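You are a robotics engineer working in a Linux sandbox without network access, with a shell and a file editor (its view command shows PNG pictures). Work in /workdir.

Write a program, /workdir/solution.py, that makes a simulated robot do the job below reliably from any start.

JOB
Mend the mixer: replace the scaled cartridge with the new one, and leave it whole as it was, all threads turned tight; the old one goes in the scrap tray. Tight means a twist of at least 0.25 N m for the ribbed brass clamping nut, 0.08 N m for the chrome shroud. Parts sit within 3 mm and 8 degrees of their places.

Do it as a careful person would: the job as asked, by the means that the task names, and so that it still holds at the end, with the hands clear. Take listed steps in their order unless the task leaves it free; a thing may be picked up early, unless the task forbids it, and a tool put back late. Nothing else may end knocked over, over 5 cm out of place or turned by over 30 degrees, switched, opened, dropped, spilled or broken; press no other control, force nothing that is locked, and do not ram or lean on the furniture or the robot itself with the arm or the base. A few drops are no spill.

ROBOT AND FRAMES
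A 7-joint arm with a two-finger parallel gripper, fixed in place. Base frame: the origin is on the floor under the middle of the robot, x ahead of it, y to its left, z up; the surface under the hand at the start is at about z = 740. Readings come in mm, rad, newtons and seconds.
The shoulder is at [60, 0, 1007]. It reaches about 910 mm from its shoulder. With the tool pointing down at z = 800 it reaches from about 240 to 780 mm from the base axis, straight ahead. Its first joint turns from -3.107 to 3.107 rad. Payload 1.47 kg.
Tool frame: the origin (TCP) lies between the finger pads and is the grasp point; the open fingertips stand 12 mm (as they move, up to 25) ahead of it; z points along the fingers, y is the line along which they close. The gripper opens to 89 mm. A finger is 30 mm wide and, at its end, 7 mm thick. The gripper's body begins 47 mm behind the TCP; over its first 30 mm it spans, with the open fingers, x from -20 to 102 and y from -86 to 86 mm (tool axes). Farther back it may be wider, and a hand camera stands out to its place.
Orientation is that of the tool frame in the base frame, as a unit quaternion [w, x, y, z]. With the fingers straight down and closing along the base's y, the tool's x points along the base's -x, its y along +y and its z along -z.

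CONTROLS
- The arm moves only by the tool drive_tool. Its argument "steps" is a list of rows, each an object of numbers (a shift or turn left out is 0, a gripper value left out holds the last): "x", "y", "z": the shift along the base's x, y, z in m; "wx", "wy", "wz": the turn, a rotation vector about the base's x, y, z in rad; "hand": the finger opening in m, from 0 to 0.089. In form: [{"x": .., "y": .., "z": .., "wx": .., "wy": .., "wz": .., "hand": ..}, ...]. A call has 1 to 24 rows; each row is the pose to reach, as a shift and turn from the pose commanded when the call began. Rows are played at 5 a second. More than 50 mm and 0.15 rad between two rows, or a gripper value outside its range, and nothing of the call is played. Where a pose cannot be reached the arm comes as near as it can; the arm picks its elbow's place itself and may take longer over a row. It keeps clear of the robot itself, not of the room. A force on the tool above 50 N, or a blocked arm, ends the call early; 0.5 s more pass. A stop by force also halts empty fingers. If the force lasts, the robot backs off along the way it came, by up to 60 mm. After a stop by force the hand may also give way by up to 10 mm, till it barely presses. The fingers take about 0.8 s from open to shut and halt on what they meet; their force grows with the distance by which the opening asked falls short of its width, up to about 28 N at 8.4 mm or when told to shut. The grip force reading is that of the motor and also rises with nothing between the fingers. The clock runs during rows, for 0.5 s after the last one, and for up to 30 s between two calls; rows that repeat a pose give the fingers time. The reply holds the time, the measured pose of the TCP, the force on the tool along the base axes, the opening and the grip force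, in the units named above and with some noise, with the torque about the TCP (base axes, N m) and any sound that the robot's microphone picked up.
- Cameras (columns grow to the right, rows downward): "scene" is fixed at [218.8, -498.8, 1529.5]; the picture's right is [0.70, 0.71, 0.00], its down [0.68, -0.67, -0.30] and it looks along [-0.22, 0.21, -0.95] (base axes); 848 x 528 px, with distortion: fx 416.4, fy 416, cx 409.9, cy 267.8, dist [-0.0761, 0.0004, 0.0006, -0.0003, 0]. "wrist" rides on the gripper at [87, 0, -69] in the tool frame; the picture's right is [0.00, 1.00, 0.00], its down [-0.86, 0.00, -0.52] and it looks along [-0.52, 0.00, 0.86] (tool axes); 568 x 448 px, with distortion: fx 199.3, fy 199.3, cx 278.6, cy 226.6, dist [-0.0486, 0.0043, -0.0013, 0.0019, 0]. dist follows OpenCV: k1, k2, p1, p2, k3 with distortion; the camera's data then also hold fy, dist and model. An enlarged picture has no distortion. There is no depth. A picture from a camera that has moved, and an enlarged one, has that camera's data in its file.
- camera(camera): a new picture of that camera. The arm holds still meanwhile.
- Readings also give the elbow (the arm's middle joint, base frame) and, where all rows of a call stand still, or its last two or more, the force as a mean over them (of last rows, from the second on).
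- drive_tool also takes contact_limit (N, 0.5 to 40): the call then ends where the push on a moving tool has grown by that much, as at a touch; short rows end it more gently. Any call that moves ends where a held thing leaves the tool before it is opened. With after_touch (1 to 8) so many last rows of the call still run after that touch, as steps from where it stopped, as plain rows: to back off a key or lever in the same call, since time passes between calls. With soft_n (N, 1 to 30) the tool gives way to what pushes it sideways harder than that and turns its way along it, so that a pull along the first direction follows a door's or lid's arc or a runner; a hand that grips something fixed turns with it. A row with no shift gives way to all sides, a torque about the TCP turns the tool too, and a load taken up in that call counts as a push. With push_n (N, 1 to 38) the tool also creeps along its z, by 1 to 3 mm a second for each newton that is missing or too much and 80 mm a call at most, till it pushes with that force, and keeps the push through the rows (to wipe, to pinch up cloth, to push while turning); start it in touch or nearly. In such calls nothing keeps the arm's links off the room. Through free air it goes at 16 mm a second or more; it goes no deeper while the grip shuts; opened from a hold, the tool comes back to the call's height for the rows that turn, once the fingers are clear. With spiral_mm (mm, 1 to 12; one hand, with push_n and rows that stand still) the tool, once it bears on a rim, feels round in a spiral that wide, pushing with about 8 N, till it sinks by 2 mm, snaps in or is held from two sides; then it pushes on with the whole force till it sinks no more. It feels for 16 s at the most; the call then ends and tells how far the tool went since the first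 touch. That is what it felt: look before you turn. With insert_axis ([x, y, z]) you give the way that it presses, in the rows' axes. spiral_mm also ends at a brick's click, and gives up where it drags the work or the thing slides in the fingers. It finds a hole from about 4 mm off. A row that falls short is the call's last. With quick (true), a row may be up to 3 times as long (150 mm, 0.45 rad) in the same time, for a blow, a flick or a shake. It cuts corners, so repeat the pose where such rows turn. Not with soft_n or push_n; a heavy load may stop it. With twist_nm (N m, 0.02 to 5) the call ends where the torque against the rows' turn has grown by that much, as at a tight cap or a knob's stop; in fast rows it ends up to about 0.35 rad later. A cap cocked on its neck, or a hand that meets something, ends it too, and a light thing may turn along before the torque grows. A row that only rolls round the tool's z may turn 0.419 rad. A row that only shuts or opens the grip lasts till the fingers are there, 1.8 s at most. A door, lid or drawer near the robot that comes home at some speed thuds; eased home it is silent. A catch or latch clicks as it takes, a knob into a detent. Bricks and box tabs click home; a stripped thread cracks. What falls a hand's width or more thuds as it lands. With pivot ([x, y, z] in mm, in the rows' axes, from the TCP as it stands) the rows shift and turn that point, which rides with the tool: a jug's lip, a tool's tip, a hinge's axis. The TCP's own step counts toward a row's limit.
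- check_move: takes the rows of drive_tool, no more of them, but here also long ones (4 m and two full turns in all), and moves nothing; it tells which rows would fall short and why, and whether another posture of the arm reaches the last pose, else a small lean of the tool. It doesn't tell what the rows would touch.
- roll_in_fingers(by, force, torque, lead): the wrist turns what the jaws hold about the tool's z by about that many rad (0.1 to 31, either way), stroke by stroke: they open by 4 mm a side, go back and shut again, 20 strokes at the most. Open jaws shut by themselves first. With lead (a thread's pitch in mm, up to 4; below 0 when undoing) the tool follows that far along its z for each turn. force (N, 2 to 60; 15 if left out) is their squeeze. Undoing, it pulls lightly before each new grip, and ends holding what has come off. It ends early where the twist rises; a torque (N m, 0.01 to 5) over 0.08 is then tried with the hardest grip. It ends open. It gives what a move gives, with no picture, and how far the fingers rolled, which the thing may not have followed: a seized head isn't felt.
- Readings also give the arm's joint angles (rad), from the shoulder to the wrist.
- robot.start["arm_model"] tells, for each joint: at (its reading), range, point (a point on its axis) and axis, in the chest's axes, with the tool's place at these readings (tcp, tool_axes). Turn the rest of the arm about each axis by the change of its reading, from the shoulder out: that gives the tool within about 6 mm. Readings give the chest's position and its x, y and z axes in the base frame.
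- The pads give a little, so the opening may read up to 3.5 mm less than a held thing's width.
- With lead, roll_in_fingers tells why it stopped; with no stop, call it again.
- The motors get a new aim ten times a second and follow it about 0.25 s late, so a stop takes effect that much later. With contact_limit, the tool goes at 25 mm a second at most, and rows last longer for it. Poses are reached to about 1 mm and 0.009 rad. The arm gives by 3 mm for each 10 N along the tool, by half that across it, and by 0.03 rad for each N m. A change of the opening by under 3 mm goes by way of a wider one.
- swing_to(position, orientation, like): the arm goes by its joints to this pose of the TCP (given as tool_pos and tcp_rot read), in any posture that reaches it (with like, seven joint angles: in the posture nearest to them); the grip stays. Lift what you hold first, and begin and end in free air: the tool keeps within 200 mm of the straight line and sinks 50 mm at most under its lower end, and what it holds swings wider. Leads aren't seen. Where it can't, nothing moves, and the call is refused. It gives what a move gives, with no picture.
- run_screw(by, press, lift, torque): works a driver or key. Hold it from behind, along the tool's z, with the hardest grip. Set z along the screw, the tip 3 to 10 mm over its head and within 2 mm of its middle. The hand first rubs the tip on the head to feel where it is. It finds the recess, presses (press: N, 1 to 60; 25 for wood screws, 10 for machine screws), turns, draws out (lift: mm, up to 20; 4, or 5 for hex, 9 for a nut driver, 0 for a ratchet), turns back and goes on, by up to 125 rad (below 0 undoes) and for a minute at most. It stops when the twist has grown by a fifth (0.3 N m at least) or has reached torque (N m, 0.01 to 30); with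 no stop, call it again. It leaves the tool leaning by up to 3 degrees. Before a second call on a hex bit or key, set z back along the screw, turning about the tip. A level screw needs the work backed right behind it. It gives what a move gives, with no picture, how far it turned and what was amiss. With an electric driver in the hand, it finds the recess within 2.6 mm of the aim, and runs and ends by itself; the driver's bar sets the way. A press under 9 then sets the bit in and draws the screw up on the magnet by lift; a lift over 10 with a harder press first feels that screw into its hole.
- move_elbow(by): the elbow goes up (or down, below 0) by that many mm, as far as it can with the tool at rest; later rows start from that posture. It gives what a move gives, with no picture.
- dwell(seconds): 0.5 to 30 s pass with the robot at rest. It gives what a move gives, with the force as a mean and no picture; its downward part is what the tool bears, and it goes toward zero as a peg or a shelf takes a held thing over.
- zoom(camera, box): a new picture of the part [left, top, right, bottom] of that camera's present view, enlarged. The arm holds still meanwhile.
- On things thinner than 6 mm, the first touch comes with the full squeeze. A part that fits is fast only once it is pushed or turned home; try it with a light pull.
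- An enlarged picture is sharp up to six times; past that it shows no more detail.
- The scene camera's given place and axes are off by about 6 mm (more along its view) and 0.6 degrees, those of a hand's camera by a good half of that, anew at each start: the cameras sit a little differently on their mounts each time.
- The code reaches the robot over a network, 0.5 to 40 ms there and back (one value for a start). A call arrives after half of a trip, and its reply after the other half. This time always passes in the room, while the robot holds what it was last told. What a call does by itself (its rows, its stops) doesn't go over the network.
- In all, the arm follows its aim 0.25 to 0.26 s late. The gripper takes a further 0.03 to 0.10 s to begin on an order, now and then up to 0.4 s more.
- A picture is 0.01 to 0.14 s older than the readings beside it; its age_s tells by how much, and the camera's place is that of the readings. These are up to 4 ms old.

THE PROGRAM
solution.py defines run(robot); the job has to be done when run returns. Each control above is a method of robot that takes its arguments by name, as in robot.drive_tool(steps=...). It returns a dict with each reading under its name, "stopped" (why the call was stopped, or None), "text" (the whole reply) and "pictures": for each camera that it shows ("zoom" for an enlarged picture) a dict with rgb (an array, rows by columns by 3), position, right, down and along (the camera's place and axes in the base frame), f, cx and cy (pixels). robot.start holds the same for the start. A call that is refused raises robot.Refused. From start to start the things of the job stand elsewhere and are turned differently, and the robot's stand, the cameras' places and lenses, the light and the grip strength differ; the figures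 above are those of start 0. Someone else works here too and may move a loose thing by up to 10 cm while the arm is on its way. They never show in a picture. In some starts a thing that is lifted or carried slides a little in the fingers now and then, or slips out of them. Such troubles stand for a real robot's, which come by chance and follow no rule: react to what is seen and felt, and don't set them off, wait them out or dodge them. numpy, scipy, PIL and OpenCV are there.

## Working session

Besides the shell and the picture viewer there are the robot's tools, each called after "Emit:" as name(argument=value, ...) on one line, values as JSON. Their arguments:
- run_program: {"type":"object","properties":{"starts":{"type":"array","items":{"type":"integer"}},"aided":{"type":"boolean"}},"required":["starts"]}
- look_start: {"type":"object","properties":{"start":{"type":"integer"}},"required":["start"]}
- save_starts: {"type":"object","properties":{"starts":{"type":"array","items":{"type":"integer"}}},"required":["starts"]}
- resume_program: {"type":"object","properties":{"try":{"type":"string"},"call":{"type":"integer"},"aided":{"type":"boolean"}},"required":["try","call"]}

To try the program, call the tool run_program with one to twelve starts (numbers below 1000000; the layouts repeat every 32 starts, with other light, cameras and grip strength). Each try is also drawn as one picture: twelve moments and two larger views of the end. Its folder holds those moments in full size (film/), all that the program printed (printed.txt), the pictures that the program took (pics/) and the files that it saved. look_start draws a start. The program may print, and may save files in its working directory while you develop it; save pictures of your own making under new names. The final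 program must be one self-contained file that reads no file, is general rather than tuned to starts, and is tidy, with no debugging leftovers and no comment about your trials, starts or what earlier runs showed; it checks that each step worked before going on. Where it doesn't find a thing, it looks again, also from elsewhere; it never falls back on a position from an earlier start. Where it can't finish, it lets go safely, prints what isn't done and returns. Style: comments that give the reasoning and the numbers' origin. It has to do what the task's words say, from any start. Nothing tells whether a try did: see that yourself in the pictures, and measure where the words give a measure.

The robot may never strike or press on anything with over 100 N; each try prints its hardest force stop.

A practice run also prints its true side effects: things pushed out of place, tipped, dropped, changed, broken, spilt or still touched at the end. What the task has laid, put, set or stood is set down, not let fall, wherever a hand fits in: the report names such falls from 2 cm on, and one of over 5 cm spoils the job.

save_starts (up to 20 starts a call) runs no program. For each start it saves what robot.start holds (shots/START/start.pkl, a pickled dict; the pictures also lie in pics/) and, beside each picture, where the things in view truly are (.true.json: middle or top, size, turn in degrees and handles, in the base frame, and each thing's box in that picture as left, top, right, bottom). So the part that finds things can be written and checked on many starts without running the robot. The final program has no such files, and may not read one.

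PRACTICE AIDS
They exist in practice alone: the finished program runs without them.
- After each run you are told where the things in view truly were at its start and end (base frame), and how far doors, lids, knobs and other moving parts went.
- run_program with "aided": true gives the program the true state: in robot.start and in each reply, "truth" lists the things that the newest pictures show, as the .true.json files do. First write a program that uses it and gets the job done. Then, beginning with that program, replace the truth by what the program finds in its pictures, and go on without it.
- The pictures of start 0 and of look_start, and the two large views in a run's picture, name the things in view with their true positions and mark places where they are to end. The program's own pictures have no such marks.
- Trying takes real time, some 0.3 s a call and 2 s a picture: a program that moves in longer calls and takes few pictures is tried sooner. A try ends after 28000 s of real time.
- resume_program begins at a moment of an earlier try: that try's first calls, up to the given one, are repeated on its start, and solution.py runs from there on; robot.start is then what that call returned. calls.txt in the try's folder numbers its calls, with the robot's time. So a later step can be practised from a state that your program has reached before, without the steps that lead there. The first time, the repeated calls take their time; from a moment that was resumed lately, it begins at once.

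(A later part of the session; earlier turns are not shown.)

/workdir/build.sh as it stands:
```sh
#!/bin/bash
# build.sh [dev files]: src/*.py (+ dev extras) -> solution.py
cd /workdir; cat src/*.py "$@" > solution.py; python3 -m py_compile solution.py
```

```bash
cd /workdir; sed -n 1,260p src/g_job.py
```

```text
# ---------------------------------------------------------------- the job

PITCH = 1.5
# A stroke rolls the last joint from -STROKE to STROKE or back, short of its ends at 3.05.
STROKE = 2.6
# A part that is caught on an edge stays 10 mm short of its place or more, one on top of its thread 5 at most.
CAUGHT = 7.5
# Tipped any farther, the wrist would come within 30 mm of the table.
STEEPEST = math.radians(63)
# The finger's half width: a tipped finger reaches lower by its corner.
FINGER = 15.0


@dataclasses.dataclass
class Grip:
    """A way to take a part: the fingers come `spread` wide, with `gap` to other things, and close to `width`."""
    cost: float
    tool: Pose
    width: float
    spread: float
    pitch: float
    turns_up: bool
    gap: float = 0.0


class Mender:
    def __init__(self, robot):
        self.arm, self.bench = Arm(robot), Bench()
        self.pilot = Pilot(self.arm, self.bench)
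        self.finder = Finder(self.pilot)
        # Tool poses that could not be reached, for something unseen was in the way.
        self.blocked = []
        # The grip with which the last part was taken.
        self.taken = None

    # -------- taking and setting down

    def holds(self, part):
        """(heading, width, place on the part, how far the fingertips reach past it, whether tipping
        the hand can then turn the part up) for each line along which the fingers can close on it."""
        pose, shape = part.pose, part.shape
        quarter = math.pi / 2
        if part.lying:
            along = bearing(pose.axes[:, 2])
            for k in (0, 2):
                yield along + k * quarter, 35 if shape is CARTRIDGE else part.width, UP * part.waist, 7, k == 0
            # End to end, the pads bear on the upper rim of a hollow part.
            ends = shape.height if shape is LEVER else 2 * shape.middle[2]
            for k in (1, 3):
                yield along + k * quarter, ends, UP * ends / 2, 16 - shape.radius if part.twist else 7, False
        else:
            place = UP * (part.bite if part.upright else shape.height - 8)
            if shape is LEVER:
                # Standing, it is held across the handle; turned over, along it, which lets it tip onto its edge.
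                for k in (0, 2) if part.upright else range(4):
                    yield pose.yaw + k * quarter, part.width, place, 0, part.upright or k % 2 == 1
            else:
                for k in range(-11, 12):
                    yield outward(pose.xy) + k * math.pi / 12, part.width, place, 0, True
        if shape is LEVER:
            # Near its end the handle is 21 wide and 6 thick.
            for k in (0, 2):
                yield pose.yaw + k * quarter, 6 if part.lying else 21, np.array([58, 0, 25.5]), 10, False

    def grips(self, part):
        """Each way to take the part as it rests. One that does not stand is best taken with the camera side
        low, so that tipping the hand turns it by a quarter; failing that, it is just fetched into the open."""
        pose, hub = part.pose, part.lying and part.shape is LEVER
        floor = pose.place(part.shape.cloud)[:, 2].min() + 0.7
        # Tipped back by more than 25 degrees, the hand's body would touch the table.
        for (heading, width, place, past, turns_up), pitch in itertools.product(
                self.holds(part), np.radians(np.arange(-25, 41, 5))):
            ahead = hand_at(pose.xy, 0, heading, pitch).axes[:, 2]
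            corner = FINGER * abs(math.sin(pitch))
            # A tipped finger has to keep off the lever's handle, which leaves 17 of the hub free.
            tips = pose.place(place - UP * 1.2 * corner * (hub and width == part.width)) + past * ahead
            tips[2] = max(tips[2] + corner * (past == 0), floor + corner)
            turns_up = turns_up and (part.upright or pitch < -0.1)
            if not turns_up:
                cost = 3 + abs(pitch)
            elif part.upright:
                cost = 0.7 * (pitch != 0) + abs(pitch) * (7 if part.thin else 1)
                # Only near their lower corner do tipped pads reach down to a thin part.
                tips[:2] += 7 * np.sign(pitch) * part.thin * unit(heading)
            else:
                cost = -pitch if hub else pitch
            tool = hand_at(tips[:2], tips[2], heading, pitch).moved(-tips_ahead(width) * ahead)
            if reachable(tool):
                for play, more in ((16, 0), (8, 1)):
                    yield Grip(cost + more, tool, width, min(width + play, 89), pitch, turns_up)

    def best_grip(self, part, for_seat=False, without=()):
        """The grip that leaves the hand room and, if so wished, lets it go on to the part's seat."""
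        bench, best = self.bench, None
        obstacles = bench.obstacles(but=[part, *without])
        if bench.on_mixer(part):
            obstacles = obstacles[np.linalg.norm(obstacles[:, :2] - bench.mixer.xy, axis=1) > 45]
        for grip in sorted(self.grips(part), key=lambda grip: grip.cost):
            if best and grip.cost > best.cost:
                break
            tool = grip.tool
            grip.gap = min(hand_gap(tool.moved(-back * tool.axes[:, 2]), grip.spread, obstacles) for back in (0, 30, 60))
            grip.cost += 0.1 * max(0, 12 - grip.gap) + 1.5 * max(0, 2 * TIGHT - grip.gap)
            grip.cost += 0.02 * abs(roll_of(tool) - self.arm.roll)
            # Where the fingers have met something before, they had better close along another line.
            grip.cost += sum(2 * (tool.axes[:, 1] @ other.axes[:, 1]) ** 2
                             for other in self.blocked if length(tool.origin - other.origin) < 15)
            if for_seat and not reachable(bench.seat(part) @ part.pose.inverse() @ tool):
                grip.cost += 1
            if best is None or grip.cost < best.cost:
                best = grip
        if best is None:
            raise Lost(f"the {part.name} is out of reach")
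        return best

    def make_room(self, part):
        """Sets a loose neighbour aside if it keeps the fingers from the part."""
        bench, grip = self.bench, self.best_grip(part)
        if grip.gap > TIGHT and grip.cost < 5:
            return
        loose = [other for other in bench.parts if other is not part and other.pose and not bench.on_mixer(other)]
        gains = [(grip.cost - self.best_grip(part, without=[other]).cost, other) for other in loose
                 if length(other.pose.xy - part.pose.xy) < 180 and self.best_grip(other).gap > 1]
        gain, other = max(gains, key=lambda gain: gain[0], default=(0, None))
        if gain > 2:
            self.finder.find(other)
            self.pick(other)
            self.lift()
            self.finder.look_in_hand()
            self.park()
            self.finder.find(part)

    def pick(self, part, for_seat=False):
        arm, bench = self.arm, self.bench
        self.taken = grip = self.best_grip(part, for_seat)
        top = max(part.pose.place(part.shape.cloud)[:, 2].max(), STEM_TOP if bench.on_mixer(part) else 0)
        above = self.backed_off(grip.tool, max(top + 8, FREE), grip.spread, along_fingers=True)
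        self.pilot.go(above, grip.spread)
        arm.settle(above, 2)
        if arm.feel(grip.tool.origin - arm.tool.origin, 5):
            self.blocked.append(grip.tool)
            arm.feel(above.origin - arm.tool.origin, 15)
            raise Trouble(f"the fingers met something on their way to the {part.name}")
        arm.settle(grip.tool)
        self.close(grip.width, part)
        bench.held, bench.grip, bench.held_width = part, arm.tool.inverse() @ part.pose, grip.width

    def backed_off(self, tool, level, opening, along_fingers=False):
        """The pose above `tool` at which hand and load are at `level`; a far one is drawn in along the fingers."""
        above = self.pilot.raised(tool, level, opening)
        if along_fingers or stretch(above) > 0:
            above = tool.moved(tool.axes[:, 2] * (above.z - tool.z) / tool.axes[2, 2])
        return within_reach(above)

    def close(self, width, part):
        self.arm.rest(2, 0)
        self.check_width(width, part)

    def check_width(self, width, part):
        """Pads and ribs make the reading differ by about 1 mm; anything else in the fingers differs more."""
        if abs(self.arm.opening - width) > 2.5:
            raise Trouble(f"the fingers do not hold the {part.name}")

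    def rise(self, level):
        """Straight up till hand and load are at `level`, without tearing at anything."""
        above = self.backed_off(self.arm.tool, level, self.arm.opening)
        if self.arm.feel(above.origin - self.arm.tool.origin, 15):
            raise Trouble("something holds the hand down")

    def lift(self):
        bench = self.bench
        bench.held.pose = self.arm.tool @ bench.grip
        on_mixer = bench.on_mixer(bench.held)
        for shift in [] if on_mixer else self.pilot.way_out(FREE):
            self.arm.feel(shift, 8)
        self.rise(HOVER if on_mixer else FREE)
        self.check_width(bench.held_width, bench.held)

    def release(self):
        """Opens, notes where the part was left, and takes the hand up and away from it."""
        arm, bench = self.arm, self.bench
        part = bench.held
        part.pose, bench.held = arm.tool @ bench.grip, None
        arm.rest(2, min(arm.opening + 14, 89))
        if arm.tool.tilt > 0.8:
            arm.shift(-35 * arm.tool.axes[:, 2], step=8)
        top = part.pose.place(part.shape.cloud)[:, 2].max()
        arm.move(self.backed_off(arm.tool, max(top + 10, HOVER if bench.on_mixer(part) else FREE), arm.opening), step=25)

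    def landing(self, xy, floor, heading, pitch):
        """The tool pose that has the held part's middle over xy and brings it, or a finger, down on `floor`."""
        bench = self.bench
        tool = hand_at(xy, 0, heading, pitch)
        middle = (tool @ bench.grip).place(bench.held.shape.middle)
        return tool.moved(at(xy - middle[:2], floor - bench.lowest(tool, self.arm.opening)))

    def set_down(self, tool):
        """Lowers the held part till it is felt to stand, and lets go."""
        arm = self.arm
        self.pilot.go(self.backed_off(tool, FREE, arm.opening))
        self.check_width(self.bench.held_width, self.bench.held)
        # A part that has slid in the fingers touches up to 12 mm early; anything higher is an obstacle.
        if arm.feel(tool.lifted(12).origin - arm.tool.origin, 4) or not arm.feel(-22 * UP, 2.5, step=2):
            # The jolt of a part that slips out may feel like a touch.
            self.check_width(self.bench.held_width, self.bench.held)
            self.blocked.append(tool)
            raise Trouble(f"the {self.bench.held.name} did not touch down where it should")
        self.release()

    def lean_of_load(self):
        """By how much the hand must tip to have the held part stand upright."""
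        axis = self.bench.grip.axes[:, 2]
        return wrap(math.atan2(axis[0], -axis[2]) - 2) + 2

    def park(self):
        """Sets the held part down on free table near the mixer, as nearly upright as the hand can tip.
        What lacks up to 23 degrees falls into place; one that is upside down gets there in two goes."""
        bench = self.bench
        pitch, stands = self.lean_of_load(), True
        while pitch > STEEPEST + 0.4:
            pitch, stands = pitch - math.pi / 2, False
        pitch, turns = min(pitch, STEEPEST), [0] if abs(pitch) > 0.2 else [-math.pi / 2, math.pi / 2]
        if not self.taken.turns_up:
            # It is laid down as it lay, at a slant to the arm, from where it can be taken from either end.
            pitch, stands, turns = self.taken.pitch, False, [-0.8, 0.8]
        obstacles = bench.obstacles()
        tree = cKDTree(obstacles[obstacles[:, 2] < FREE, :2])
        # Parts stay 70 clear of the table's front edge.
        spots = bench.table.place(grid([480, 160, 0], 20) - [0, 110, 0])[:, :2]
        choices = []
        for xy in spots:
            # Up to 590 the hand can come back to the part, even tipped back for another go.
            if not 350 < length(xy - SHOULDER) < 590:
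                continue
            if tree.query(xy)[0] < 45 or any(length(xy - other.xy) < 80 for other in self.blocked):
                continue
            for turn in turns:
                tool = self.landing(xy, TABLE, outward(xy) + turn, pitch)
                # 55 round it lets the fingers back in from any side; for another go the hand's body needs room too.
                gap = tree.query((tool @ bench.grip).place(bench.held.shape.cloud)[:, :2])[0].min()
                lack = max(0, (55 if stands else 130) - gap)
                lack += 2 * max(0, 20 - hand_gap(tool, self.arm.opening + 14, obstacles))
                cost = 20 * lack + abs(length(xy - bench.mixer.xy) - 150) + 5 * abs(roll_of(tool) - self.arm.roll)
                if reachable(tool):
                    choices.append((cost, tool))
        if not choices:
            raise Trouble("there is no free place on the table")
        self.set_down(min(choices, key=lambda choice: choice[0])[1])

    # -------- threads

    def turn(self, angle, step=0.4, rise=0.0, **options):
        """Rolls about the mixer's axis, above 0 undoing, and follows the thread's pitch."""
        count = math.ceil(abs(angle) / step)
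        angles = [angle * min(k / count, 1) for k in range(1, count + 1 + Arm.LINGER)]
        self.arm.play([(UP * (rise + PITCH * a / (2 * math.pi)), UP * a) for a in angles], **options)

    def regrip(self, part, roll):
        """Opens, rolls the last joint to `roll` and grips again, square on the axis."""
        arm, bench = self.arm, self.bench
```

```bash
cd /workdir; sed -n 260,500p src/g_job.py; cat dev/rec.py dev/log.py; cat lg.sh keep.sh
```

```text
        arm, bench = self.arm, self.bench
        bench.held, part.pose = None, bench.seat(part)
        place = part.pose.place(UP * (part.bite + tips_ahead(part.width)))
        # A row may roll by 0.419 if it shifts by no more than 2 mm.
        count = math.ceil(max(abs(arm.roll - roll) / 0.4, length(place - arm.tool.origin) / 2)) + 1
        shares = np.minimum(np.arange(count + 1 + Arm.LINGER) / count, 1)
        arm.play([(t * (place - arm.tool.origin), t * UP * (arm.roll - roll)) for t in shares], part.width + 12)
        arm.settle(hand_at(place, place[2], arm.tool.yaw))
        self.close(part.width, part)
        bench.held, bench.grip = part, arm.tool.inverse() @ part.pose

    def unscrew(self, part):
        """The shroud has 1.5 turns of thread and the nut 3, and a stroke makes 0.8."""
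        arm = self.arm
        part.tightened = False
        for _ in range(8):
            # 1.2 mm of stretch is a pull of 3 N, which lifts the part off the end of its thread.
            self.turn(max(arm.roll + STROKE, 0.1), rise=1.2)
            # On its thread it does not give at all. Where it binds at the thread's end, it takes a harder pull.
            height = arm.tool.z
            arm.feel(8 * UP, 4 if abs(arm.twist) < 0.25 else 12, step=1)
            if not arm.stopped or arm.tool.z > height + 2.5:
                return
            self.regrip(part, STROKE)
        raise Trouble(f"the {part.name} does not come off its thread")

    def screw_down(self, part):
        for _ in range(9):
            self.regrip(part, -STROKE)
            # It is pressed on by 1 mm, 3 N. In rows of 0.15 the turn ends 10 degrees after
            # the twist has risen, which both threads bear.
            for press in (1.0, 0.0):
                self.turn(0.1 - STROKE, step=0.15, rise=-press, twist_nm=0.5 * part.twist)
                if self.arm.stopped:
                    if self.tighten(part):
                        return
                    break
        raise Trouble(f"the {part.name} does not get tight")

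    def tighten(self, part):
        """Turns on by 2 degrees at a time till the thread has borne the twist in two readings, or half as much
        again in one: they rise and fall as the pads slip over the ribs. For a weak grip 0.85 of the aim will do,
        which is still over what the job asks."""
        twists = [0.0]
        for count in range(18):
            self.turn(-0.035)
            twists = sorted(twists + [self.arm.twist])
            if max(twists[-2], twists[-1] / 1.5) > part.twist * (1 if count < 12 else 0.85):
                part.tightened = True
                break
        return part.tightened

    # -------- onto and off the mixer

    def on_thread(self, part):
        return part.twist > 0 and self.bench.on_mixer(part) and part.pose.z < part.seat + CAUGHT

    def draw_off(self, part):
        self.pick(part)
        if self.on_thread(part):
            self.unscrew(part)
        self.lift()

    def insert(self):
        """Lowers the held part into its place, or onto the top of its thread."""
        arm, bench = self.arm, self.bench
        part = bench.held
        seat = bench.seat(part)
        if part.key is None:
            # A round part keeps the turn it had, unless the last joint cannot give it.
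            seat = seat if reachable(seat @ bench.grip.inverse()) else seat @ Pose.upright([0, 0], 0, math.pi)

        def holding(z, shift=STILL, turn=0.0):
            return Pose.upright(seat.xy + shift[:2], z, seat.yaw + turn) @ bench.grip.inverse()

        def short():
            return (arm.tool @ bench.grip).z - part.seat

        # The fits have under 1 mm of play. The spiral's 8 N would tip a thin ring
        # in the fingers, so that is tried a little to each side instead.
        for attempt, turn in enumerate((0.0, 0.05, -0.05, 0.0, 0.1, -0.1)):
            shift = at(unit(2.4 * attempt), 0) * 0.8 * (part.thin and attempt > 0)
            turn *= part.key is not None
            self.pilot.go(holding(HOVER))
            self.finder.look_in_hand()
            arm.settle(holding(HOVER, shift, turn), 0.5)
            touched = arm.feel(holding(part.entry, shift, turn).origin - arm.tool.origin, 3)
            arm.settle(holding(part.seat + short() + 2 * touched, shift, turn), 0.35)
            if not arm.feel(-8 * UP, 3, step=1):
                arm.feel(-(short() + 4) * UP, 3, step=2.5)
            # The spiral's time may run out while a long part is still sliding down.
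            was_short = math.inf
            while CAUGHT < short() < was_short - 15 and not part.thin:
                was_short = short()
                arm.rest(3, push_n=10, spiral_mm=3)
            if short() < CAUGHT:
                break
            self.lift()
        else:
            raise Trouble(f"the {part.name} does not go on")
        if part.key is not None:
            # Cartridge and lever are a push fit.
            arm.rest(3, push_n=15)
        part.pose = arm.tool @ bench.grip

    def in_place(self, part):
        """Within 2.5 mm and 7 degrees, where the job allows 3 and 8; and tight if it has a thread."""
        off = self.bench.seat(part).inverse() @ part.pose
        turn = 0.0 if part.key is None else abs(off.yaw)
        return length(off.origin) < 2.5 and max(off.tilt, turn) < 0.122 and (part.tightened or not part.twist)

    # -------- the steps; each call does what is due as things stand, and tells whether the step is done

    def take_off(self, part, fresh):
        if not fresh:
            self.finder.find(part)
        if self.bench.on_mixer(part) or self.bench.in_tray(part):
            self.draw_off(part)
            self.finder.look_in_hand()
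            self.park()
        return True

    def scrap(self, part, fresh):
        bench = self.bench
        if not (fresh and bench.on_mixer(part)):
            self.finder.find(part)
            self.finder.find_tray()
            if bench.in_tray(part):
                return True
            self.make_room(part)
        self.draw_off(part)
        self.finder.find_tray()
        self.finder.look_in_hand()
        obstacles = bench.obstacles()
        # It need not stand, so the hand may tip as far as a distant tray needs it.
        tools = [(pitch, self.landing(bench.tray.xy, TRAY_FLOOR, outward(bench.tray.xy) + turn, self.taken.pitch + pitch))
                 for turn in np.arange(-5, 6) * math.pi / 6 for pitch in np.radians(np.arange(0, 46, 5))]
        choices = [(pitch + max(0, 12 - hand_gap(tool, self.arm.opening + 14, obstacles))
                    + 0.02 * abs(roll_of(tool) - self.arm.roll), tool) for pitch, tool in tools if reachable(tool)]
        if not choices:
            raise Lost("the scrap tray is out of reach")
        self.set_down(min(choices, key=lambda choice: choice[0])[1])
        return False

    def put_on(self, part, fresh):
        bench = self.bench
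        self.finder.find(part)
        if self.in_place(part):
            return True
        if not bench.on_mixer(part):
            self.make_room(part)
            self.pick(part, for_seat=True)
            self.lift()
        elif self.on_thread(part) and not part.tightened:
            self.pick(part)
            self.screw_down(part)
            self.release()
            return False
        else:
            self.draw_off(part)
        at_seat = bench.seat(part) @ bench.grip.inverse()
        square = self.taken.turns_up and bench.grip.tilt < 0.15 and bench.grip.axes[2, 2] < 0
        if not (square and (part.key is None or reachable(at_seat))):
            self.finder.look_in_hand()
            self.park()
            return False
        self.insert()
        if part.twist:
            self.screw_down(part)
        self.release()
        return False

    def still_holds(self):
        """Whether there is still something in the fingers; notes where the part is, or was last."""
        arm, bench = self.arm, self.bench
        if bench.held:
            bench.held.pose = arm.tool @ bench.grip
            # What has fallen needs a moment to come to rest, and the fingers to shut on nothing.
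            with contextlib.suppress(Trouble):
                arm.rest(8, 0)
            bench.held, bench.held_width = bench.held if arm.opening > 3 else None, arm.opening
        return bench.held is not None

    def free_hand(self):
        """After a trouble: sets down what is still held, at worst right below, and takes the hand up."""
        arm, bench = self.arm, self.bench
        with contextlib.suppress(Trouble):
            if self.still_holds():
                self.lift()
                self.park()
        with contextlib.suppress(Trouble):
            if self.still_holds():
                arm.feel(UP * (TABLE - 5 - bench.lowest(arm.tool, arm.opening)), 3)
                bench.held.pose = arm.tool @ bench.grip
        bench.held = None
        with contextlib.suppress(Trouble):
            arm.rest(2, min(arm.opening + 14, 89))
            self.rise(HOVER if bench.mixer and length(arm.tool.xy - bench.mixer.xy) < 60 else FREE)

    def see_through(self, step, part):
        """Standing a fallen part up takes up to three goes, so fourteen leave room for several troubles."""
        for attempt in range(14):
            try:
                if step(part, attempt == 0):
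                    return
            except Lost:
                raise
            except Trouble as trouble:
                print(f"{part.name}: {trouble}")
                self.free_hand()
        raise Trouble("it did not work in fourteen goes")

    def mend(self):
        bench = self.bench
        steps = [(f"take off the {part.name}", self.take_off, part) for part in bench.cover]
        steps.append((f"put the {bench.old.name} in the scrap tray", self.scrap, bench.old))
        steps += [(f"fit the {part.name}", self.put_on, part) for part in [bench.new] + bench.cover[::-1]]
        steps.append((f"check that the {bench.old.name} is in the tray", self.scrap, bench.old))
        try:
            self.finder.survey()
            while steps:
                self.see_through(*steps[0][1:])
                steps.pop(0)
            self.pilot.go(self.pilot.lookout(bench.mixer.xy - 150 * unit(outward(bench.mixer.xy)), 1000, self.arm.tool.yaw), 89)
            print("The mixer is mended.")
        except Trouble as trouble:
            self.free_hand()
            print(f"Stopped: {trouble}. Not done: {'; '.join(step[0] for step in steps)}.")


def run(robot):
    Mender(robot).mend()
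import json as _json
np.set_printoptions(precision=1,suppress=True,linewidth=160)
class Spy:
    """dev only: keeps truth, and logs which picture was taken with which tool pose"""
    def __init__(s,r):
        s.r=r; s.Refused=r.Refused; s.start=r.start; s.truth={}; s.fresh=set(); s.n=0; s.last=r.start; s.tag=''; s.note(r.start,'start')
    def note(s,o,name):
        if 'tool_pos' in o: s.last=o
        if 'truth' in o:
            s.truth.update({t['name']:t for t in o['truth']}); s.fresh={t['name'] for t in o['truth']}
        if o.get('pictures'):
            with open('meta.jsonl','a') as f: f.write(_json.dumps(dict(n=s.n,call=name,tag=s.tag,pos=list(map(float,s.last['tool_pos'])),rot=list(map(float,s.last['tcp_rot'])),op=s.last['opening'],truth=o.get('truth')),default=lambda a:np.asarray(a).tolist())+'\n')
    def __getattr__(s,name):
        def call(**kw):
            o=getattr(s.r,name)(**kw); s.n+=1; s.note(o,name); return o
        return call
import time as _time, traceback as _tb
NAMES={'lever':'chrome mixer lever','shroud':'chrome shroud','clamping nut':'ribbed brass clamping nut','stop ring':'red stop ring','slip washer':'white slip washer','scaled cartridge':'scaled cartridge','new cartridge':'new cartridge'}
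SPY=None; DEPTH=[0]; M=[None]
def say(*a): print(f"{SPY.last['clock']:6.1f} #{SPY.n:<4d}"+'  '*DEPTH[0],*a,flush=True)
def terr(part,pose):
    t=SPY.truth.get(NAMES[part.name])
    s=f"{pose.origin} yaw {math.degrees(pose.yaw):.1f} tilt {math.degrees(math.acos(np.clip(pose.axes[2,2],-1,1))):.1f}"
    if not t: return s
    mid={'lever':[28.6,0,16],'scaled cartridge':[1.5,0,35.5],'new cartridge':[1.5,0,35.5]}.get(part.name,part.shape.middle)
    e=pose.place(np.array(mid,float))-t['centre']
    s+=f" | err {e} ttilt {t.get('tilt')}"
    if part.key is not None: s+=f" dyaw {math.degrees(wrap(pose.yaw-math.radians(t['yaw']+(180 if part.name=='lever' else -90)))):.1f}"
    return s+('' if NAMES[part.name] in SPY.fresh else ' (stale)')
def trace(cls,name,after=None,quiet=False):
    f=getattr(cls,name)
    def g(self,*a,**k):
        d=' '.join(x.name if isinstance(x,Part) else str(x) for x in a if isinstance(x,(Part,bool)))
        if not quiet: say(name,d)
        DEPTH[0]+=1; t0=_time.process_time(); old=SPY.tag; SPY.tag=name+' '+d
        try: r=f(self,*a,**k)
        finally: DEPTH[0]-=1; SPY.tag=old
        if after: say('=',name,after(self,r,*a),f'cpu {_time.process_time()-t0:.1f}')
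        return r
    setattr(cls,name,g)
def _surv(s,r):
    b=s.bench; t=SPY.truth.get('chrome shroud'); o=f"mixer {b.mixer.xy} {math.degrees(b.mixer.yaw):.1f} mount {s.arm.mount[:3]} tray {b.tray.xy} new {b.new.pose.xy} board {b.board and b.board.xy}"
    if t: o+=f" err {b.mixer.xy-t['centre'][:2]} {math.degrees(wrap(b.mixer.yaw-math.radians(t['yaw']+180))):.1f}"
    return o
def hook():
    for n in 'take_off scrap put_on free_hand park unscrew screw_down'.split(): trace(Mender,n)
    trace(Mender,'pick',lambda s,r,p,*a:f"op {s.arm.opening:.1f} tool {s.arm.tool.origin} tilt {math.degrees(s.arm.tool.tilt):.0f} roll {s.arm.roll:.2f}",True)
    trace(Mender,'set_down',lambda s,r,t:f"{t.origin} tilt {math.degrees(t.tilt):.0f} J {np.round(s.arm.joints,2).tolist()}",True)
    trace(Mender,'insert',lambda s,r:terr(s.bench.held,s.bench.held.pose))
    trace(Mender,'regrip',lambda s,r,*a:f"op {s.arm.opening:.1f} F {s.arm.force}",True)
    trace(Mender,'tighten',lambda s,r,*a:r)
    trace(Mender,'in_place',lambda s,r,*a:r,True)
    trace(Finder,'survey',_surv); trace(Finder,'find')
    trace(Finder,'find_tray',lambda s,r:f"{s.bench.tray.xy} true {SPY.truth.get('scrap',{}).get('top')}",True)
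    trace(Finder,'candidates',lambda s,r,*a:[np.round(x) for x in r],True)
    for n in 'look_on_table','look_on_mixer': trace(Finder,n,lambda s,r,p,*a:f"{p.name} {r[0]:.2f} {terr(p,r[1])}",True)
    trace(Finder,'look_in_hand',lambda s,r:f"{LAST[0]:.2f} grip {s.bench.grip.origin} {terr(s.bench.held,s.arm.tool@s.bench.grip)}",True)
    global plainer
    p0=plainer
    def plainer(a,b):
        r=p0(a,b); LAST[0]=r[0]
        if VERBOSE: say(f'plainer {a[0]:.2f} {b[0]:.2f} {b[1].origin-a[1].origin}')
        return r
    f0=Arm.feel
    def feel(s,by,*a,**k):
        z=s.tool.origin.copy(); r=f0(s,by,*a,**k)
        if r or VERBOSE: say(f'feel {by} -> {r} went {s.tool.origin-z} F {s.force}')
        elif length(s.tool.origin-z-by)>3: say(f'feel SHORT {by} went {s.tool.origin-z} |',SPY.last['text'][:300].replace('\n',' / '))
        return r
    Arm.feel=feel
    e0=Arm.swing
    def swg(s,goal,like):
        a=s.joints.copy(); z=s.tool.origin.copy(); n=SPY.n; e0(s,goal,like)
        say('swing',np.round(a,2).tolist(),'->',np.round(s.joints,2).tolist(),'moved %.1f'%length(s.tool.origin-z),'' if SPY.n>n else 'REFUSED')
    Arm.swing=swg
    a0=Arm.act
    def act(s,*a,**k):
        z=s.tool.origin.copy()
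        try: a0(s,*a,**k)
        except Trouble as t: say('SLIP' if 'slipped' in str(t) else 'REFUSED',M[0].bench.held and M[0].bench.held.name,'from',z,'at',s.tool.origin,t); raise
        finally:
            if 'heard' in SPY.last['text'] or 'out of reach' in SPY.last['text']: say('TEXT',[l for l in SPY.last['text'].splitlines() if 'heard' in l or 'out of reach' in l],'from',z,'at',s.tool.origin)
    Arm.act=act
    r0=Arm.rest
    def rest(s,*a,**k):
        z=s.tool.origin.copy(); r0(s,*a,**k)
        if k: say(f'rest {k} went {s.tool.origin-z} F {s.force} {s.stopped[:80]} | {SPY.last["text"].splitlines()[0][:160]}')
    Arm.rest=rest
    t0=Mender.turn
    def turn(s,angle,*a,**k):
        r=s.arm.roll; t0(s,angle,*a,**k); say(f'turn {angle:.2f} went {r-s.arm.roll:.2f} Tz {s.arm.twist:.2f} F {s.arm.force} {s.arm.stopped[:40]}')
    Mender.turn=turn
LAST=[0]; VERBOSE=False
def run(robot):
    global SPY
    SPY=Spy(robot); hook(); M[0]=Mender(SPY)
    try: main(M[0])
    except Exception: _tb.print_exc(file=__import__('sys').stdout)
    say('end')
def main(m): m.mend()
#!/bin/bash
# compact log
grep -v -e "= regrip" -e "= in_place False" -e "  find [a-z ]*$" -e "  park $" -e "  insert $" -e "  tighten [a-z ]*$" -e "  unscrew " -e "  screw_down " -e "feel \[ -0.  -0. -22.\]" "$1/printed.txt" | sed -e 's/ cpu [0-9.]*$//' -e 's/  */ /g' -e 's/\[ /[/g' -e 's/ \]/]/g' | awk '/turn -0.04/{for(i=1;i<=NF;i++) if($i=="Tz") t=t" "$(i+1); next} {if(t!=""){print "    Tz:"t; t=""} print}' | cut -c1-${2:-190}
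#!/bin/bash
# keep.sh RUN...: hard-link a run's pictures and meta into data/
for r in "$@"; do r=$(basename $r); mkdir -p data/$r; cp -r runs/$r/pics runs/$r/meta.jsonl runs/$r/printed.txt data/$r/ 2>/dev/null; done
```

```bash
cd /workdir; ./build.sh; cat mc3.py | head -50; time python3 mc3.py 2>&1 | tail -40; ls runs | tail -8; df -h . | tail -1
```

```text
from mc import *
L=layouts(); P=pickle.load(open('data/parked.pkl','rb'))
for s,T in sorted(L.items()):
    m=world(T); b=m.bench; o=[]
    def show(p,fs):
        t0=time.time(); g=m.best_grip(p,fs); take(m,p,g.tool,g.width); m.arm.tool=g.tool; w=[] if b.on_mixer(p) else m.pilot.way_out(FREE); b.held=None
        if g.pitch or g.gap<10 or g.cost>0.9 or w: o.append(f'{p.name}: p{math.degrees(g.pitch):.0f} gap {g.gap:.0f} cost {g.cost:.1f} +{g.spread-g.width:.0f} {w} {time.time()-t0:.0f}s')
    for p in b.cover: show(p,False); p.pose=Pose(*P[s][p.name])
    show(b.old,False); b.old.pose=Pose.upright(b.tray.xy,744)
    for p in [b.new]+b.cover[::-1]: show(p,True); p.pose=b.seat(p)
    print(s,o,flush=True)
0 []
1 []
2 []
3 []
4 ['new cartridge: p0 gap 6 cost 0.6 +16 [] 1s']
5 []
6 []
7 ['new cartridge: p5 gap 20 cost 0.8 +16 [] 0s']
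8 []
9 []
10 []
11 []
12 []
13 []
14 []
15 []
16 []
17 []
18 []
19 []
20 []
21 []
22 []
23 ['new cartridge: p10 gap 22 cost 0.9 +16 [] 0s']
24 []
25 []
26 ['new cartridge: p20 gap 17 cost 2.1 +16 [] 1s']
27 []
28 []
29 []
30 []
31 []
034_start5
035_start13
035_start2
035_start27
035_start5
036_start2
036_start27
036_start5
/dev/vda        252G  4.7G   77G   6% /
real	1m58.678s
user	1m41.335s
sys	0m17.493s
```

```bash
cd /workdir; ./build.sh dev/rec.py dev/log.py dev/drop.py
```

```text
(no output)
```

Emit:
run_program(starts=[27,5,2], aided=true)

```text
start 27: the program ran to its end; ended at 1036 s after 438 calls; force stops 0; side effects: none; picture: runs/037_start27/film.png
truly, at the start (base frame, mm): new cartridge middle [509.0, 307.0, 776.0], turned -131.0 degrees; chrome mixer lever middle [615.0, 330.0, 891.0], turned -90.0 degrees; chrome shroud middle [615.0, 300.0, 847.0], turned -90.0 degrees; scrap top [704.0, 153.0, 744.0], turned 179.0 degrees
truly, at the end (base frame, mm): new cartridge middle [509.0, 307.0, 776.0], turned -131.0 degrees; chrome mixer lever middle [487.0, 414.0, 756.0], turned -53.0 degrees; ribbed brass clamping nut middle [615.0, 300.0, 846.0], turned -103.0 degrees; chrome shroud middle [614.0, 305.0, 879.0], turned 131.0 degrees; scrap top [704.0, 153.0, 744.0], turned 179.0 degrees
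ing [-0.68, -0.27, 0.62, 2.23, 0.17, 1.14, 1.86] -> [-0.43, -0.24, 0.41, 2.23, 0.1, 1.13, 1.92] moved 0.4 
 874.4 #382        swing [-0.56, 1.04, 0.48, 0.82, -0.42, 1.35, 0.16] -> [-0.44, 1.01, 0.18, 0.82, -0.16, 1.32, 0.06] moved 0.2 
 878.9 #384      = look_on_table scaled cartridge 0.01 [ 881.2 -253.5  757.4] yaw -0.2 tilt 90.0 | err [ 268.6 -589.   -98.6] ttilt 0 dyaw 179.8 (stale) cpu 5.9
 890.4 #387      swing [0.04, 0.69, 0.74, 1.18, -0.45, 1.42, -1.77] -> [0.2, 0.63, 0.47, 1.19, -0.27, 1.39, -1.86] moved 0.5 
 891.5 #388      swing [0.2, 0.63, 0.47, 1.19, -0.27, 1.39, -1.86] -> [0.4, 0.59, 0.15, 1.2, -0.08, 1.36, -1.96] moved 0.8 
 900.7 #392      = candidates [array([ 331., -121.]), array([364., 746.])] cpu 3.5
 905.2 #393        swing [0.8, 0.63, -0.48, 1.19, 0.28, 1.39, 1.86] -> [0.59, 0.58, -0.14, 1.2, 0.08, 1.36, 1.96] moved 0.8 
 911.1 #396        swing [0.04, -0.49, -0.5, 2.79, -0.3, 0.81, 2.22] -> [-0.2, -0.44, -0.24, 2.79, -0.13, 0.78, 2.09] moved 0.3 
 916.6 #399        swing [0.15, -0.52, -0.6, 2.78, -0.38, 0.84, 0.3] -> [-0.08, -0.46, -0.36, 2.79, -0.22, 0.8, 0.17] moved 0.2 
 921.2 #401      = look_on_table scaled cartridge 0.02 [ 305.9 -101.3  740. ] yaw 150.2 tilt 0.0 | err [-309.4 -400.6  -80.5] ttilt 0 dyaw -29.8 (stale) cpu 7.5
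 929.6 #402        swing [0.28, -0.56, -0.73, 2.78, -0.49, 0.87, -1.62] -> [-0.01, -0.48, -0.44, 2.79, -0.27, 0.8, -1.79] moved 0.3 
 949.7 #411      = look_on_table scaled cartridge 0.02 [381.9 731.  757.3] yaw -150.0 tilt 90.0 | err [-249.9  461.7  -97.2] ttilt 0 dyaw 30.0 (stale) cpu 7.7
 961.2 #414      swing [1.31, 0.4, -0.65, 1.57, 0.25, 1.26, 1.84] -> [1.02, 0.35, -0.28, 1.57, 0.1, 1.24, 1.94] moved 0.7 
 970.4 #418      = candidates [] cpu 8.7
 993.6 #424      = candidates [] cpu 0.2
1006.4 #430      = candidates [array([ 263., -224.])] cpu 4.8
1021.7 #435        swing [-1.27, -0.46, 0.47, 2.77, 0.28, 0.8, -0.21] -> [-1.0, -0.42, 0.18, 2.78, 0.1, 0.78, -0.08] moved 0.3 
1026.2 #437      = look_on_table scaled cartridge 0.09 [ 238.4 -277.9  757.7] yaw 169.8 tilt 90.0 | err [-370.6 -542.7  -99.1] ttilt 0 dyaw -10.2 (stale) cpu 9.0
1026.2 #437  GAVE UP scaled cartridge the scaled cartridge was not found
1026.2 #437  free_hand 
Stopped: the scaled cartridge was not found. Not done: put the scaled cartridge in the scrap tray; fit the new cartridge; fit the slip washer; fit the clamping nut; fit the stop ring; fit the shroud; fit the lever; check that the scaled cartridge is in the tray.
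1036.1 #438  end

start 5: the program ran to its end; ended at 1532 s after 591 calls; force stops 0; side effects: mx worn was dropped, not set down; mx nut was dropped, not set down; mx dome was dropped, not set down; mx lever was dropped, not set down; picture: runs/037_start5/film.png
truly, at the start (base frame, mm): new cartridge middle [452.0, 411.0, 776.0], turned 107.0 degrees; chrome mixer lever middle [565.0, 479.0, 891.0], turned -90.0 degrees; chrome shroud middle [565.0, 450.0, 847.0], turned -90.0 degrees; scrap top [603.0, 209.0, 744.0], turned -127.0 degrees
truly, at the end (base frame, mm): chrome mixer lever middle [565.0, 480.0, 891.0], turned -90.0 degrees; chrome shroud middle [565.0, 450.0, 847.0], turned 30.0 degrees; scaled cartridge middle [603.0, 207.0, 761.0], turned 82.0 degrees; scrap top [603.0, 209.0, 744.0], turned -127.0 degrees; scrap tray middle [603.0, 209.0, 757.0], turned -127.0 degrees
aw 90.1 tilt 0.0 | err [-0.   0.1  0.4] ttilt 0 cpu 1.7
1327.3 #518    = in_place True cpu 0.0
1327.3 #518  put_on lever True
1327.3 #518    find lever
1333.1 #520        swing [0.4, 0.33, 0.49, 1.78, -0.18, 1.07, -1.87] -> [0.66, 0.3, 0.2, 1.79, -0.08, 1.06, -1.95] moved 0.2 
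1343.8 #526      = look_on_table lever 0.73 [442.9 410.5 761.7] yaw -70.5 tilt 90.0 | err [0.2 0.6 0.1] ttilt 90 dyaw 0.5 cpu 12.7
1343.8 #526    = in_place False cpu 0.0
1375.2 #532    = pick op 44.4 tool [441.5 410.3 778.9] tilt 10 roll -2.44 cpu 0.4
1379.8 #534    = look_in_hand 0.69 grip [ 1.7  0.8 16.3] [441.6 411.3 850.2] yaw -70.5 tilt 90.1 | err [-0.1  1.3  0.6] ttilt 90 dyaw 0.5 cpu 0.4
1379.8 #534    park 
1388.7 #537        swing [1.08, 0.43, -0.23, 1.78, 0.12, 0.93, -0.08] -> [0.92, 0.42, -0.04, 1.79, 0.02, 0.93, -0.01] moved 0.4 
1397.9 #540        feel [ -0.  -0. -22.] -> True went [  0.4   0.6 -11.4] F [-0.3  0.8  0.5]
1402.9 #543      = set_down [421.9 435.7 764.1] tilt 63 J [0.85, 0.52, 0.03, 2.58, 0.01, -1.07, -0.01] cpu 0.2
1402.9 #543  put_on lever False
1402.9 #543    find lever
1422.7 #552      = look_on_table lever 0.61 [429.1 445.1 740. ] yaw 154.6 tilt 0.0 | err [ 0.3 -0.7  0. ] ttilt 0 dyaw -0.4 cpu 14.0
1422.7 #552    = in_place False cpu 0.0
1454.2 #558    = pick op 43.6 tool [429.  445.3 765.6] tilt 0 roll -1.74 cpu 0.3
1458.8 #559    insert 
1463.8 #562      = look_in_hand 0.61 grip [-0.2 -0.1 26.9] [565.3 449.7 909.3] yaw 89.5 tilt 0.3 | err [-0.4 -0.7 -0.7] ttilt 0 dyaw -0.5 cpu 0.4
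1478.5 #572      feel [ -0.   -0.  -16.6] -> True went [  0.   -0.5 -12.3] F [ 0.3 -0.1 -0.5]
1479.6 #573      rest {'push_n': 15} went [ 0.5  0.5 -0.1] F [-2.4 -2.1  8.4]  | clock: 1479.6
1479.6 #573    = insert [565.3 450.5 875.2] yaw 90.0 tilt 0.4 | err [ 0.3 -1.  -0.6] ttilt 0 dyaw 0.0 cpu 0.6
1482.9 #575  put_on lever False
1482.9 #575    find lever
1495.5 #581      = look_on_mixer lever 0.70 [565.6 450.4 875.1] yaw 90.0 tilt 0.4 | err [ 0.6 -0.9 -0.1] ttilt 3 dyaw 0.0 cpu 5.7
1495.5 #581    = in_place True cpu 0.0
1495.5 #581  scrap scaled cartridge True
1495.5 #581    find scaled cartridge
1504.8 #584        swing [0.87, 0.56, -0.6, 1.7, 0.36, 0.99, 1.77] -> [0.61, 0.49, -0.27, 1.71, 0.15, 0.95, 1.91] moved 0.7 
1514.1 #588      = look_on_table scaled cartridge 0.76 [568.6 214.6 761.2] yaw 71.9 tilt 89.3 | err [ 0.5  1.5 -0.9] ttilt 90 dyaw 79.9 cpu 10.9
1529.3 #590    = find_tray [602.  208.4] true [603.0, 209.0, 744.0] cpu 0.5
The mixer is mended.
1531.8 #591  end

start 2: the program ran to its end; ended at 1615 s after 620 calls; force stops 0; side effects: mx nut was dropped, not set down; mx lever was dropped, not set down; mx dome was dropped, not set down; mx worn was dropped, not set down; picture: runs/037_start2/film.png
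truly, at the start (base frame, mm): new cartridge middle [274.0, -606.0, 776.0], turned -1.0 degrees; chrome mixer lever middle [379.0, -515.0, 891.0], turned -180.0 degrees; chrome shroud middle [350.0, -515.0, 847.0], turned 180.0 degrees; scrap top [57.0, -535.0, 744.0], turned 175.0 degrees; scrap tray middle [57.0, -535.0, 757.0], turned 175.0 degrees
truly, at the end (base frame, mm): chrome mixer lever middle [379.0, -515.0, 891.0], turned -179.0 degrees; chrome shroud middle [350.0, -515.0, 847.0], turned -27.0 degrees; scaled cartridge middle [58.0, -533.0, 762.0], turned -1.0 degrees; scrap top [57.0, -535.0, 744.0], turned 175.0 degrees; scrap tray middle [57.0, -535.0, 757.0], turned 175.0 degrees
 tilt 90.0 | err [ 0.1 -0.6  0.2] ttilt 90 dyaw -0.3 cpu 13.6
1450.4 #567    = in_place False cpu 0.0
1474.3 #570    = pick op 44.3 tool [ 514.3 -279.3  778.3] tilt 10 roll 0.00 cpu 0.1
1478.8 #572    = look_in_hand 0.66 grip [ 4.5 -0.3 13.8] [ 516.  -279.6  852. ] yaw -125.5 tilt 91.4 | err [ 2.7 -1.9  2.2] ttilt 90 dyaw -0.5 cpu 0.4
1478.8 #572    park 
1482.5 #574        swing [-0.53, 0.41, -0.17, 1.82, 0.09, 0.92, -0.06] -> [-0.64, 0.41, -0.04, 1.82, 0.02, 0.92, -0.01] moved 0.4 
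1491.8 #577        feel [ -0.  -0. -22.] -> True went [ -0.2   0.  -11.6] F [-0.2  0.1  0.1]
1496.8 #580      = set_down [ 494.6 -352.6  764.1] tilt 63 J [-0.72, 0.52, 0.04, 2.61, 0.01, -1.09, -0.02] cpu 0.1
1496.8 #580  put_on lever False
1496.8 #580    find lever
1513.6 #587      = look_on_table lever 0.61 [ 507.9 -361.6  740. ] yaw -106.6 tilt 0.0 | err [-0.3  0.  -0. ] ttilt 0 dyaw -1.6 cpu 15.2
1513.6 #587    = in_place False cpu 0.0
1529.6 #588      swing [-0.29, 0.52, -0.46, 1.72, 0.27, 0.97, 1.83] -> [-0.5, 0.48, -0.21, 1.72, 0.12, 0.95, 1.92] moved 0.3 
1537.8 #591    = pick op 43.6 tool [ 508.3 -361.8  766.4] tilt 0 roll 1.13 cpu 0.1
1542.3 #592    insert 
1548.5 #595      = look_in_hand 0.56 grip [-0.1 -0.1 27.9] [ 350.3 -515.2  909.2] yaw 0.4 tilt 0.2 | err [-1.1 -0.  -0.9] ttilt 0 dyaw 0.4 cpu 0.4
1557.1 #600      feel [-0. -0. -8.] -> True went [-0.3 -0.1 -7.7] F [-1.6  0.1  0.4]
1560.2 #601      rest {'push_n': 10, 'spiral_mm': 3} went [ -0.2   0.2 -12.5] F [-1.5  1.3  4.1] stopped in row 3: it sank and bears again, or is held from two sides; the comman | clock: 1560.2
1561.3 #602      rest {'push_n': 15} went [ 0.  -0.3 -0.1] F [-2.8  4.8  9.8]  | clock: 1561.3
1561.3 #602    = insert [ 349.6 -515.2  874.8] yaw 0.4 tilt 0.6 | err [-0.9  0.2 -1.2] ttilt 1 dyaw -0.6 cpu 0.6
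1564.6 #604  put_on lever False
1564.6 #604    find lever
1576.8 #610      = look_on_mixer lever 0.66 [ 349.9 -514.8  875.4] yaw -0.1 tilt 0.8 | err [-0.2  0.2 -0. ] ttilt 3 dyaw -1.1 cpu 5.7
1576.8 #610    = in_place True cpu 0.0
1576.8 #610  scrap scaled cartridge True
1576.8 #610    find scaled cartridge
1585.9 #613        swing [-1.02, 0.4, -0.61, 1.92, 0.29, 0.91, 1.8] -> [-1.28, 0.35, -0.32, 1.92, 0.14, 0.89, 1.9] moved 0.7 
1595.1 #617      = look_on_table scaled cartridge 0.64 [  57.9 -569.2  761.9] yaw -179.7 tilt 91.3 | err [ 0.3 -0.7 -2.2] ttilt 90 dyaw -88.7 cpu 12.3
1611.7 #619    = find_tray [  56.9 -534.8] true [57.0, -535.0, 744.0] cpu 0.5
The mixer is mended.
1614.5 #620  end
```

```bash
cd /workdir; ./keep.sh runs/037_*; ./lg.sh runs/037_start27 200 | grep -v swing | head -150
```

```text
 0.0 #0 survey 
 25.9 #17 = candidates [array([509., 306.])]
 25.9 #17 = survey mixer [614.8 300.3] 90.2 mount [4.9 1.8 -2.3] tray [704.8 153.3] new [508.9 306.1] board [841. 725.2] err [-0.2 0.3] 0.2
 25.9 #17 take_off lever True
 48.4 #21 = pick op 43.6 tool [615.2 300.5 901.4] tilt 0 roll -1.00
 50.9 #23 = look_in_hand 0.58 grip [-3.4 -0.6 27.6] [614.1 295.9 909.2] yaw 90.4 tilt 0.6 | err [-1.1 -3.6 -0.6] ttilt 3 dyaw 0.4
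 57.5 #25 DROPPED lever [496.5 393.8 938.9]
lever: the part slipped out of the fingers (dev)
 57.5 #25 free_hand 
 60.8 #27 take_off lever False
 73.0 #34 = candidates [array([506., 391.]), array([299., -74.]), array([619., 401.])]
 105.8 #41 = look_on_table lever 0.62 [504.2 391. 740.] yaw 128.1 tilt 0.0 | err [-0.4 -0.5 0.] ttilt 0 dyaw 1.1
 105.8 #41 take_off shroud True
 131.7 #45 = pick op 53.3 tool [614.8 300.2 860.9] tilt 0 roll -1.80
 133.2 #46 turn 0.80 went 0.74 Tz -0.01 F [0.8 2.1 -1.] 
 134.3 #47 feel [0. 0. 8.] -> True went [0. 0. 0.] F [-0.5 0.6 -0.2]
 143.3 #50 turn 4.83 went 4.48 Tz 0.03 F [0.5 -0.5 -2.6] 
 144.5 #51 feel [0. 0. 8.] -> True went [0. 0. 0.] F [-0.3 -0.5 -1.3]
 155.7 #56 turn 4.86 went 4.50 Tz 0.00 F [-1.1 0.4 -0.3] 
 162.5 #59 = look_in_hand 0.74 grip [-1. -0.6 40.4] [616.4 300.3 912.5] yaw 8.5 tilt 0.5 | err [1.2 -0.7 -0.1] ttilt 0
 168.7 #61 DROPPED shroud [571.1 235.1 952.9]
shroud: the part slipped out of the fingers (dev)
 168.7 #61 free_hand 
 171.9 #63 take_off shroud False
 182.3 #69 = candidates [array([349., 668.])]
 192.0 #73 = look_on_table shroud 0.01 [355.8 633.4 767.] yaw -14.2 tilt 90.0 | err [-280.7 356.2 -113.] ttilt 32
 213.4 #81 = candidates []
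 234.1 #93 = candidates [array([369., 710.]), array([321., -126.])]
 247.1 #98 = look_on_table shroud 0.01 [410.2 708.3 767.] yaw -34.1 tilt 90.0 | err [-222.4 439.6 -113.] ttilt 32
 267.5 #106 = look_on_table shroud 0.03 [294.9 -101.1 740.] yaw -14.3 tilt 0.0 | err [-315.1 -385.1 -112.6] ttilt 32
 291.8 #116 = candidates [array([684., 141.])]
 305.1 #122 = look_on_table shroud 0.18 [670.1 104.8 767.] yaw -91.7 tilt 90.0 | err [61. -151.9 -113.] ttilt 32
 323.9 #128 = candidates []
 336.8 #134 = candidates [array([292., -220.])]
 348.9 #139 = look_on_table shroud 0.06 [305.5 -236. 767.] yaw 15.6 tilt 90.0 | err [-330.8 -527.3 -113.] ttilt 32
 348.9 #139 GAVE UP shroud the shroud was not found
 348.9 #139 take_off stop ring True
stop ring: the arm does not reach the place
 363.5 #145 free_hand 
 367.2 #147 feel SHORT [0. 0. 3.2] went [-2.8 -1.3 -17.4] | clock: 367.2 / tool_pos: [613.3, 299.9, 910.3] / tcp_rot: [0.003, 0.989, -0.147, 0.0] / ft_force: [0.3, -0.4, -0.1] / mean force: [0.1, -0.2
 367.2 #147 take_off stop ring False
 373.9 #152 = look_on_mixer stop ring 0.25 [610.1 308. 889.6] yaw 93.9 tilt 29.6 | err [-6. 6.7 26.6] ttilt 0 (stale)
 393.1 #160 = candidates []
 400.7 #164 = look_on_mixer stop ring 0.27 [617.2 307.4 890.1] yaw 91.4 tilt 15.6 | err [1.5 6.8 27.5] ttilt 0 (stale)
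 417.7 #170 = candidates []
 432.6 #178 = candidates []
 445.3 #185 = candidates []
 464.6 #195 = candidates []
 480.7 #204 = candidates []
 480.7 #204 GAVE UP stop ring the stop ring was not found
 480.7 #204 take_off clamping nut True
 487.4 #208 feel [-1.3 -0.5 -59.3] -> True went [-0.4 0.8 -1.8] F [-1.5 -0.2 1.]
clamping nut: the fingers met something on their way to the clamping nut
 488.5 #209 free_hand 
 490.9 #211 take_off clamping nut False
 498.1 #215 = look_on_mixer clamping nut 0.27 [614.2 303.3 852.5] yaw 90.2 tilt 1.1 | err [-0.5 3.3 23.] ttilt 0
 514.5 #222 = candidates []
 522.1 #226 = look_on_mixer clamping nut 0.28 [615.5 303.4 852.5] yaw 90.2 tilt 1.0 | err [0.7 3.4 23.] ttilt 0
 537.6 #232 = candidates []
 552.3 #240 = candidates []
 564.9 #247 = candidates []
 584.2 #257 = candidates []
 600.2 #266 = candidates []
 600.2 #266 GAVE UP clamping nut the clamping nut was not found
 600.2 #266 take_off slip washer True
 606.8 #270 feel [1.2 -0.5 -42.4] -> True went [3.6 -1.5 -2.7] F [1.9 -0.3 -0.4]
slip washer: the fingers met something on their way to the slip washer
 608.0 #271 free_hand 
 610.4 #273 take_off slip washer False
 617.5 #277 = look_on_mixer slip washer 0.20 [612.7 306.8 882.] yaw 90.2 tilt 0.9
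 635.0 #284 = candidates []
 642.7 #288 = look_on_mixer slip washer 0.17 [608.3 295.4 878.7] yaw 90.2 tilt 2.1
 660.7 #294 = candidates []
 675.6 #302 = candidates []
 688.2 #309 = candidates [array([651., 144.])]
 697.5 #314 = look_on_table slip washer 0.00 [633.8 128.8 757.2] yaw -0.6 tilt 105.4
 714.1 #320 = candidates []
 726.9 #326 = candidates []
 726.9 #326 GAVE UP slip washer the slip washer was not found
 726.9 #326 scrap scaled cartridge True
 733.8 #329 feel [-0.3 -0.1 -44.1] -> True went [0.1 0.3 -0.3] F [-0.7 -0.7 2.4]
scaled cartridge: the fingers met something on their way to the scaled cartridge
 734.9 #330 free_hand 
 737.5 #332 scrap scaled cartridge False
 751.0 #338 = look_on_mixer scaled cartridge 0.22 [609.9 296.7 845.9] yaw -166.0 tilt 0.6 | err [-5.9 -3.7 25.4] ttilt 0 dyaw 14.0
 770.5 #345 = candidates [array([310., -117.]), array([366., 739.])]
 791.5 #354 = look_on_table scaled cartridge 0.08 [249.5 -117. 757.5] yaw -89.5 tilt 90.0 | err [-328.9 -417.5 -99.8] ttilt 0 dyaw 90.5 (stale)
 821.6 #363 = look_on_table scaled cartridge 0.02 [389.8 741.4 740.] yaw 60.5 tilt 0.0 | err [-223.5 442.7 -80.5] ttilt 0 dyaw -119.5 (stale)
 842.9 #370 = look_on_mixer scaled cartridge 0.20 [607.8 297.7 844.7] yaw -173.8 tilt 0.9 | err [-7.1 -2.7 24.2] ttilt 0 dyaw 6.2
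 862.3 #376 = candidates [array([874., -309.])]
 878.9 #384 = look_on_table scaled cartridge 0.01 [881.2 -253.5 757.4] yaw -0.2 tilt 90.0 | err [268.6 -589. -98.6] ttilt 0 dyaw 179.8 (stale)
 900.7 #392 = candidates [array([331., -121.]), array([364., 746.])]
 921.2 #401 = look_on_table scaled cartridge 0.02 [305.9 -101.3 740.] yaw 150.2 tilt 0.0 | err [-309.4 -400.6 -80.5] ttilt 0 dyaw -29.8 (stale)
 949.7 #411 = look_on_table scaled cartridge 0.02 [381.9 731. 757.3] yaw -150.0 tilt 90.0 | err [-249.9 461.7 -97.2] ttilt 0 dyaw 30.0 (stale)
 970.4 #418 = candidates []
 993.6 #424 = candidates []
1006.4 #430 = candidates [array([263., -224.])]
1026.2 #437 = look_on_table scaled cartridge 0.09 [238.4 -277.9 757.7] yaw 169.8 tilt 90.0 | err [-370.6 -542.7 -99.1] ttilt 0 dyaw -10.2 (stale)
1026.2 #437 GAVE UP scaled cartridge the scaled cartridge was not found
1026.2 #437 free_hand 
Stopped: the scaled cartridge was not found. Not done: put the scaled cartridge in the scrap tray; fit the new cartridge; fit the slip washer; fit the clamping nut; fit the stop ring; fit the shroud; 
1036.1 #438 end
```

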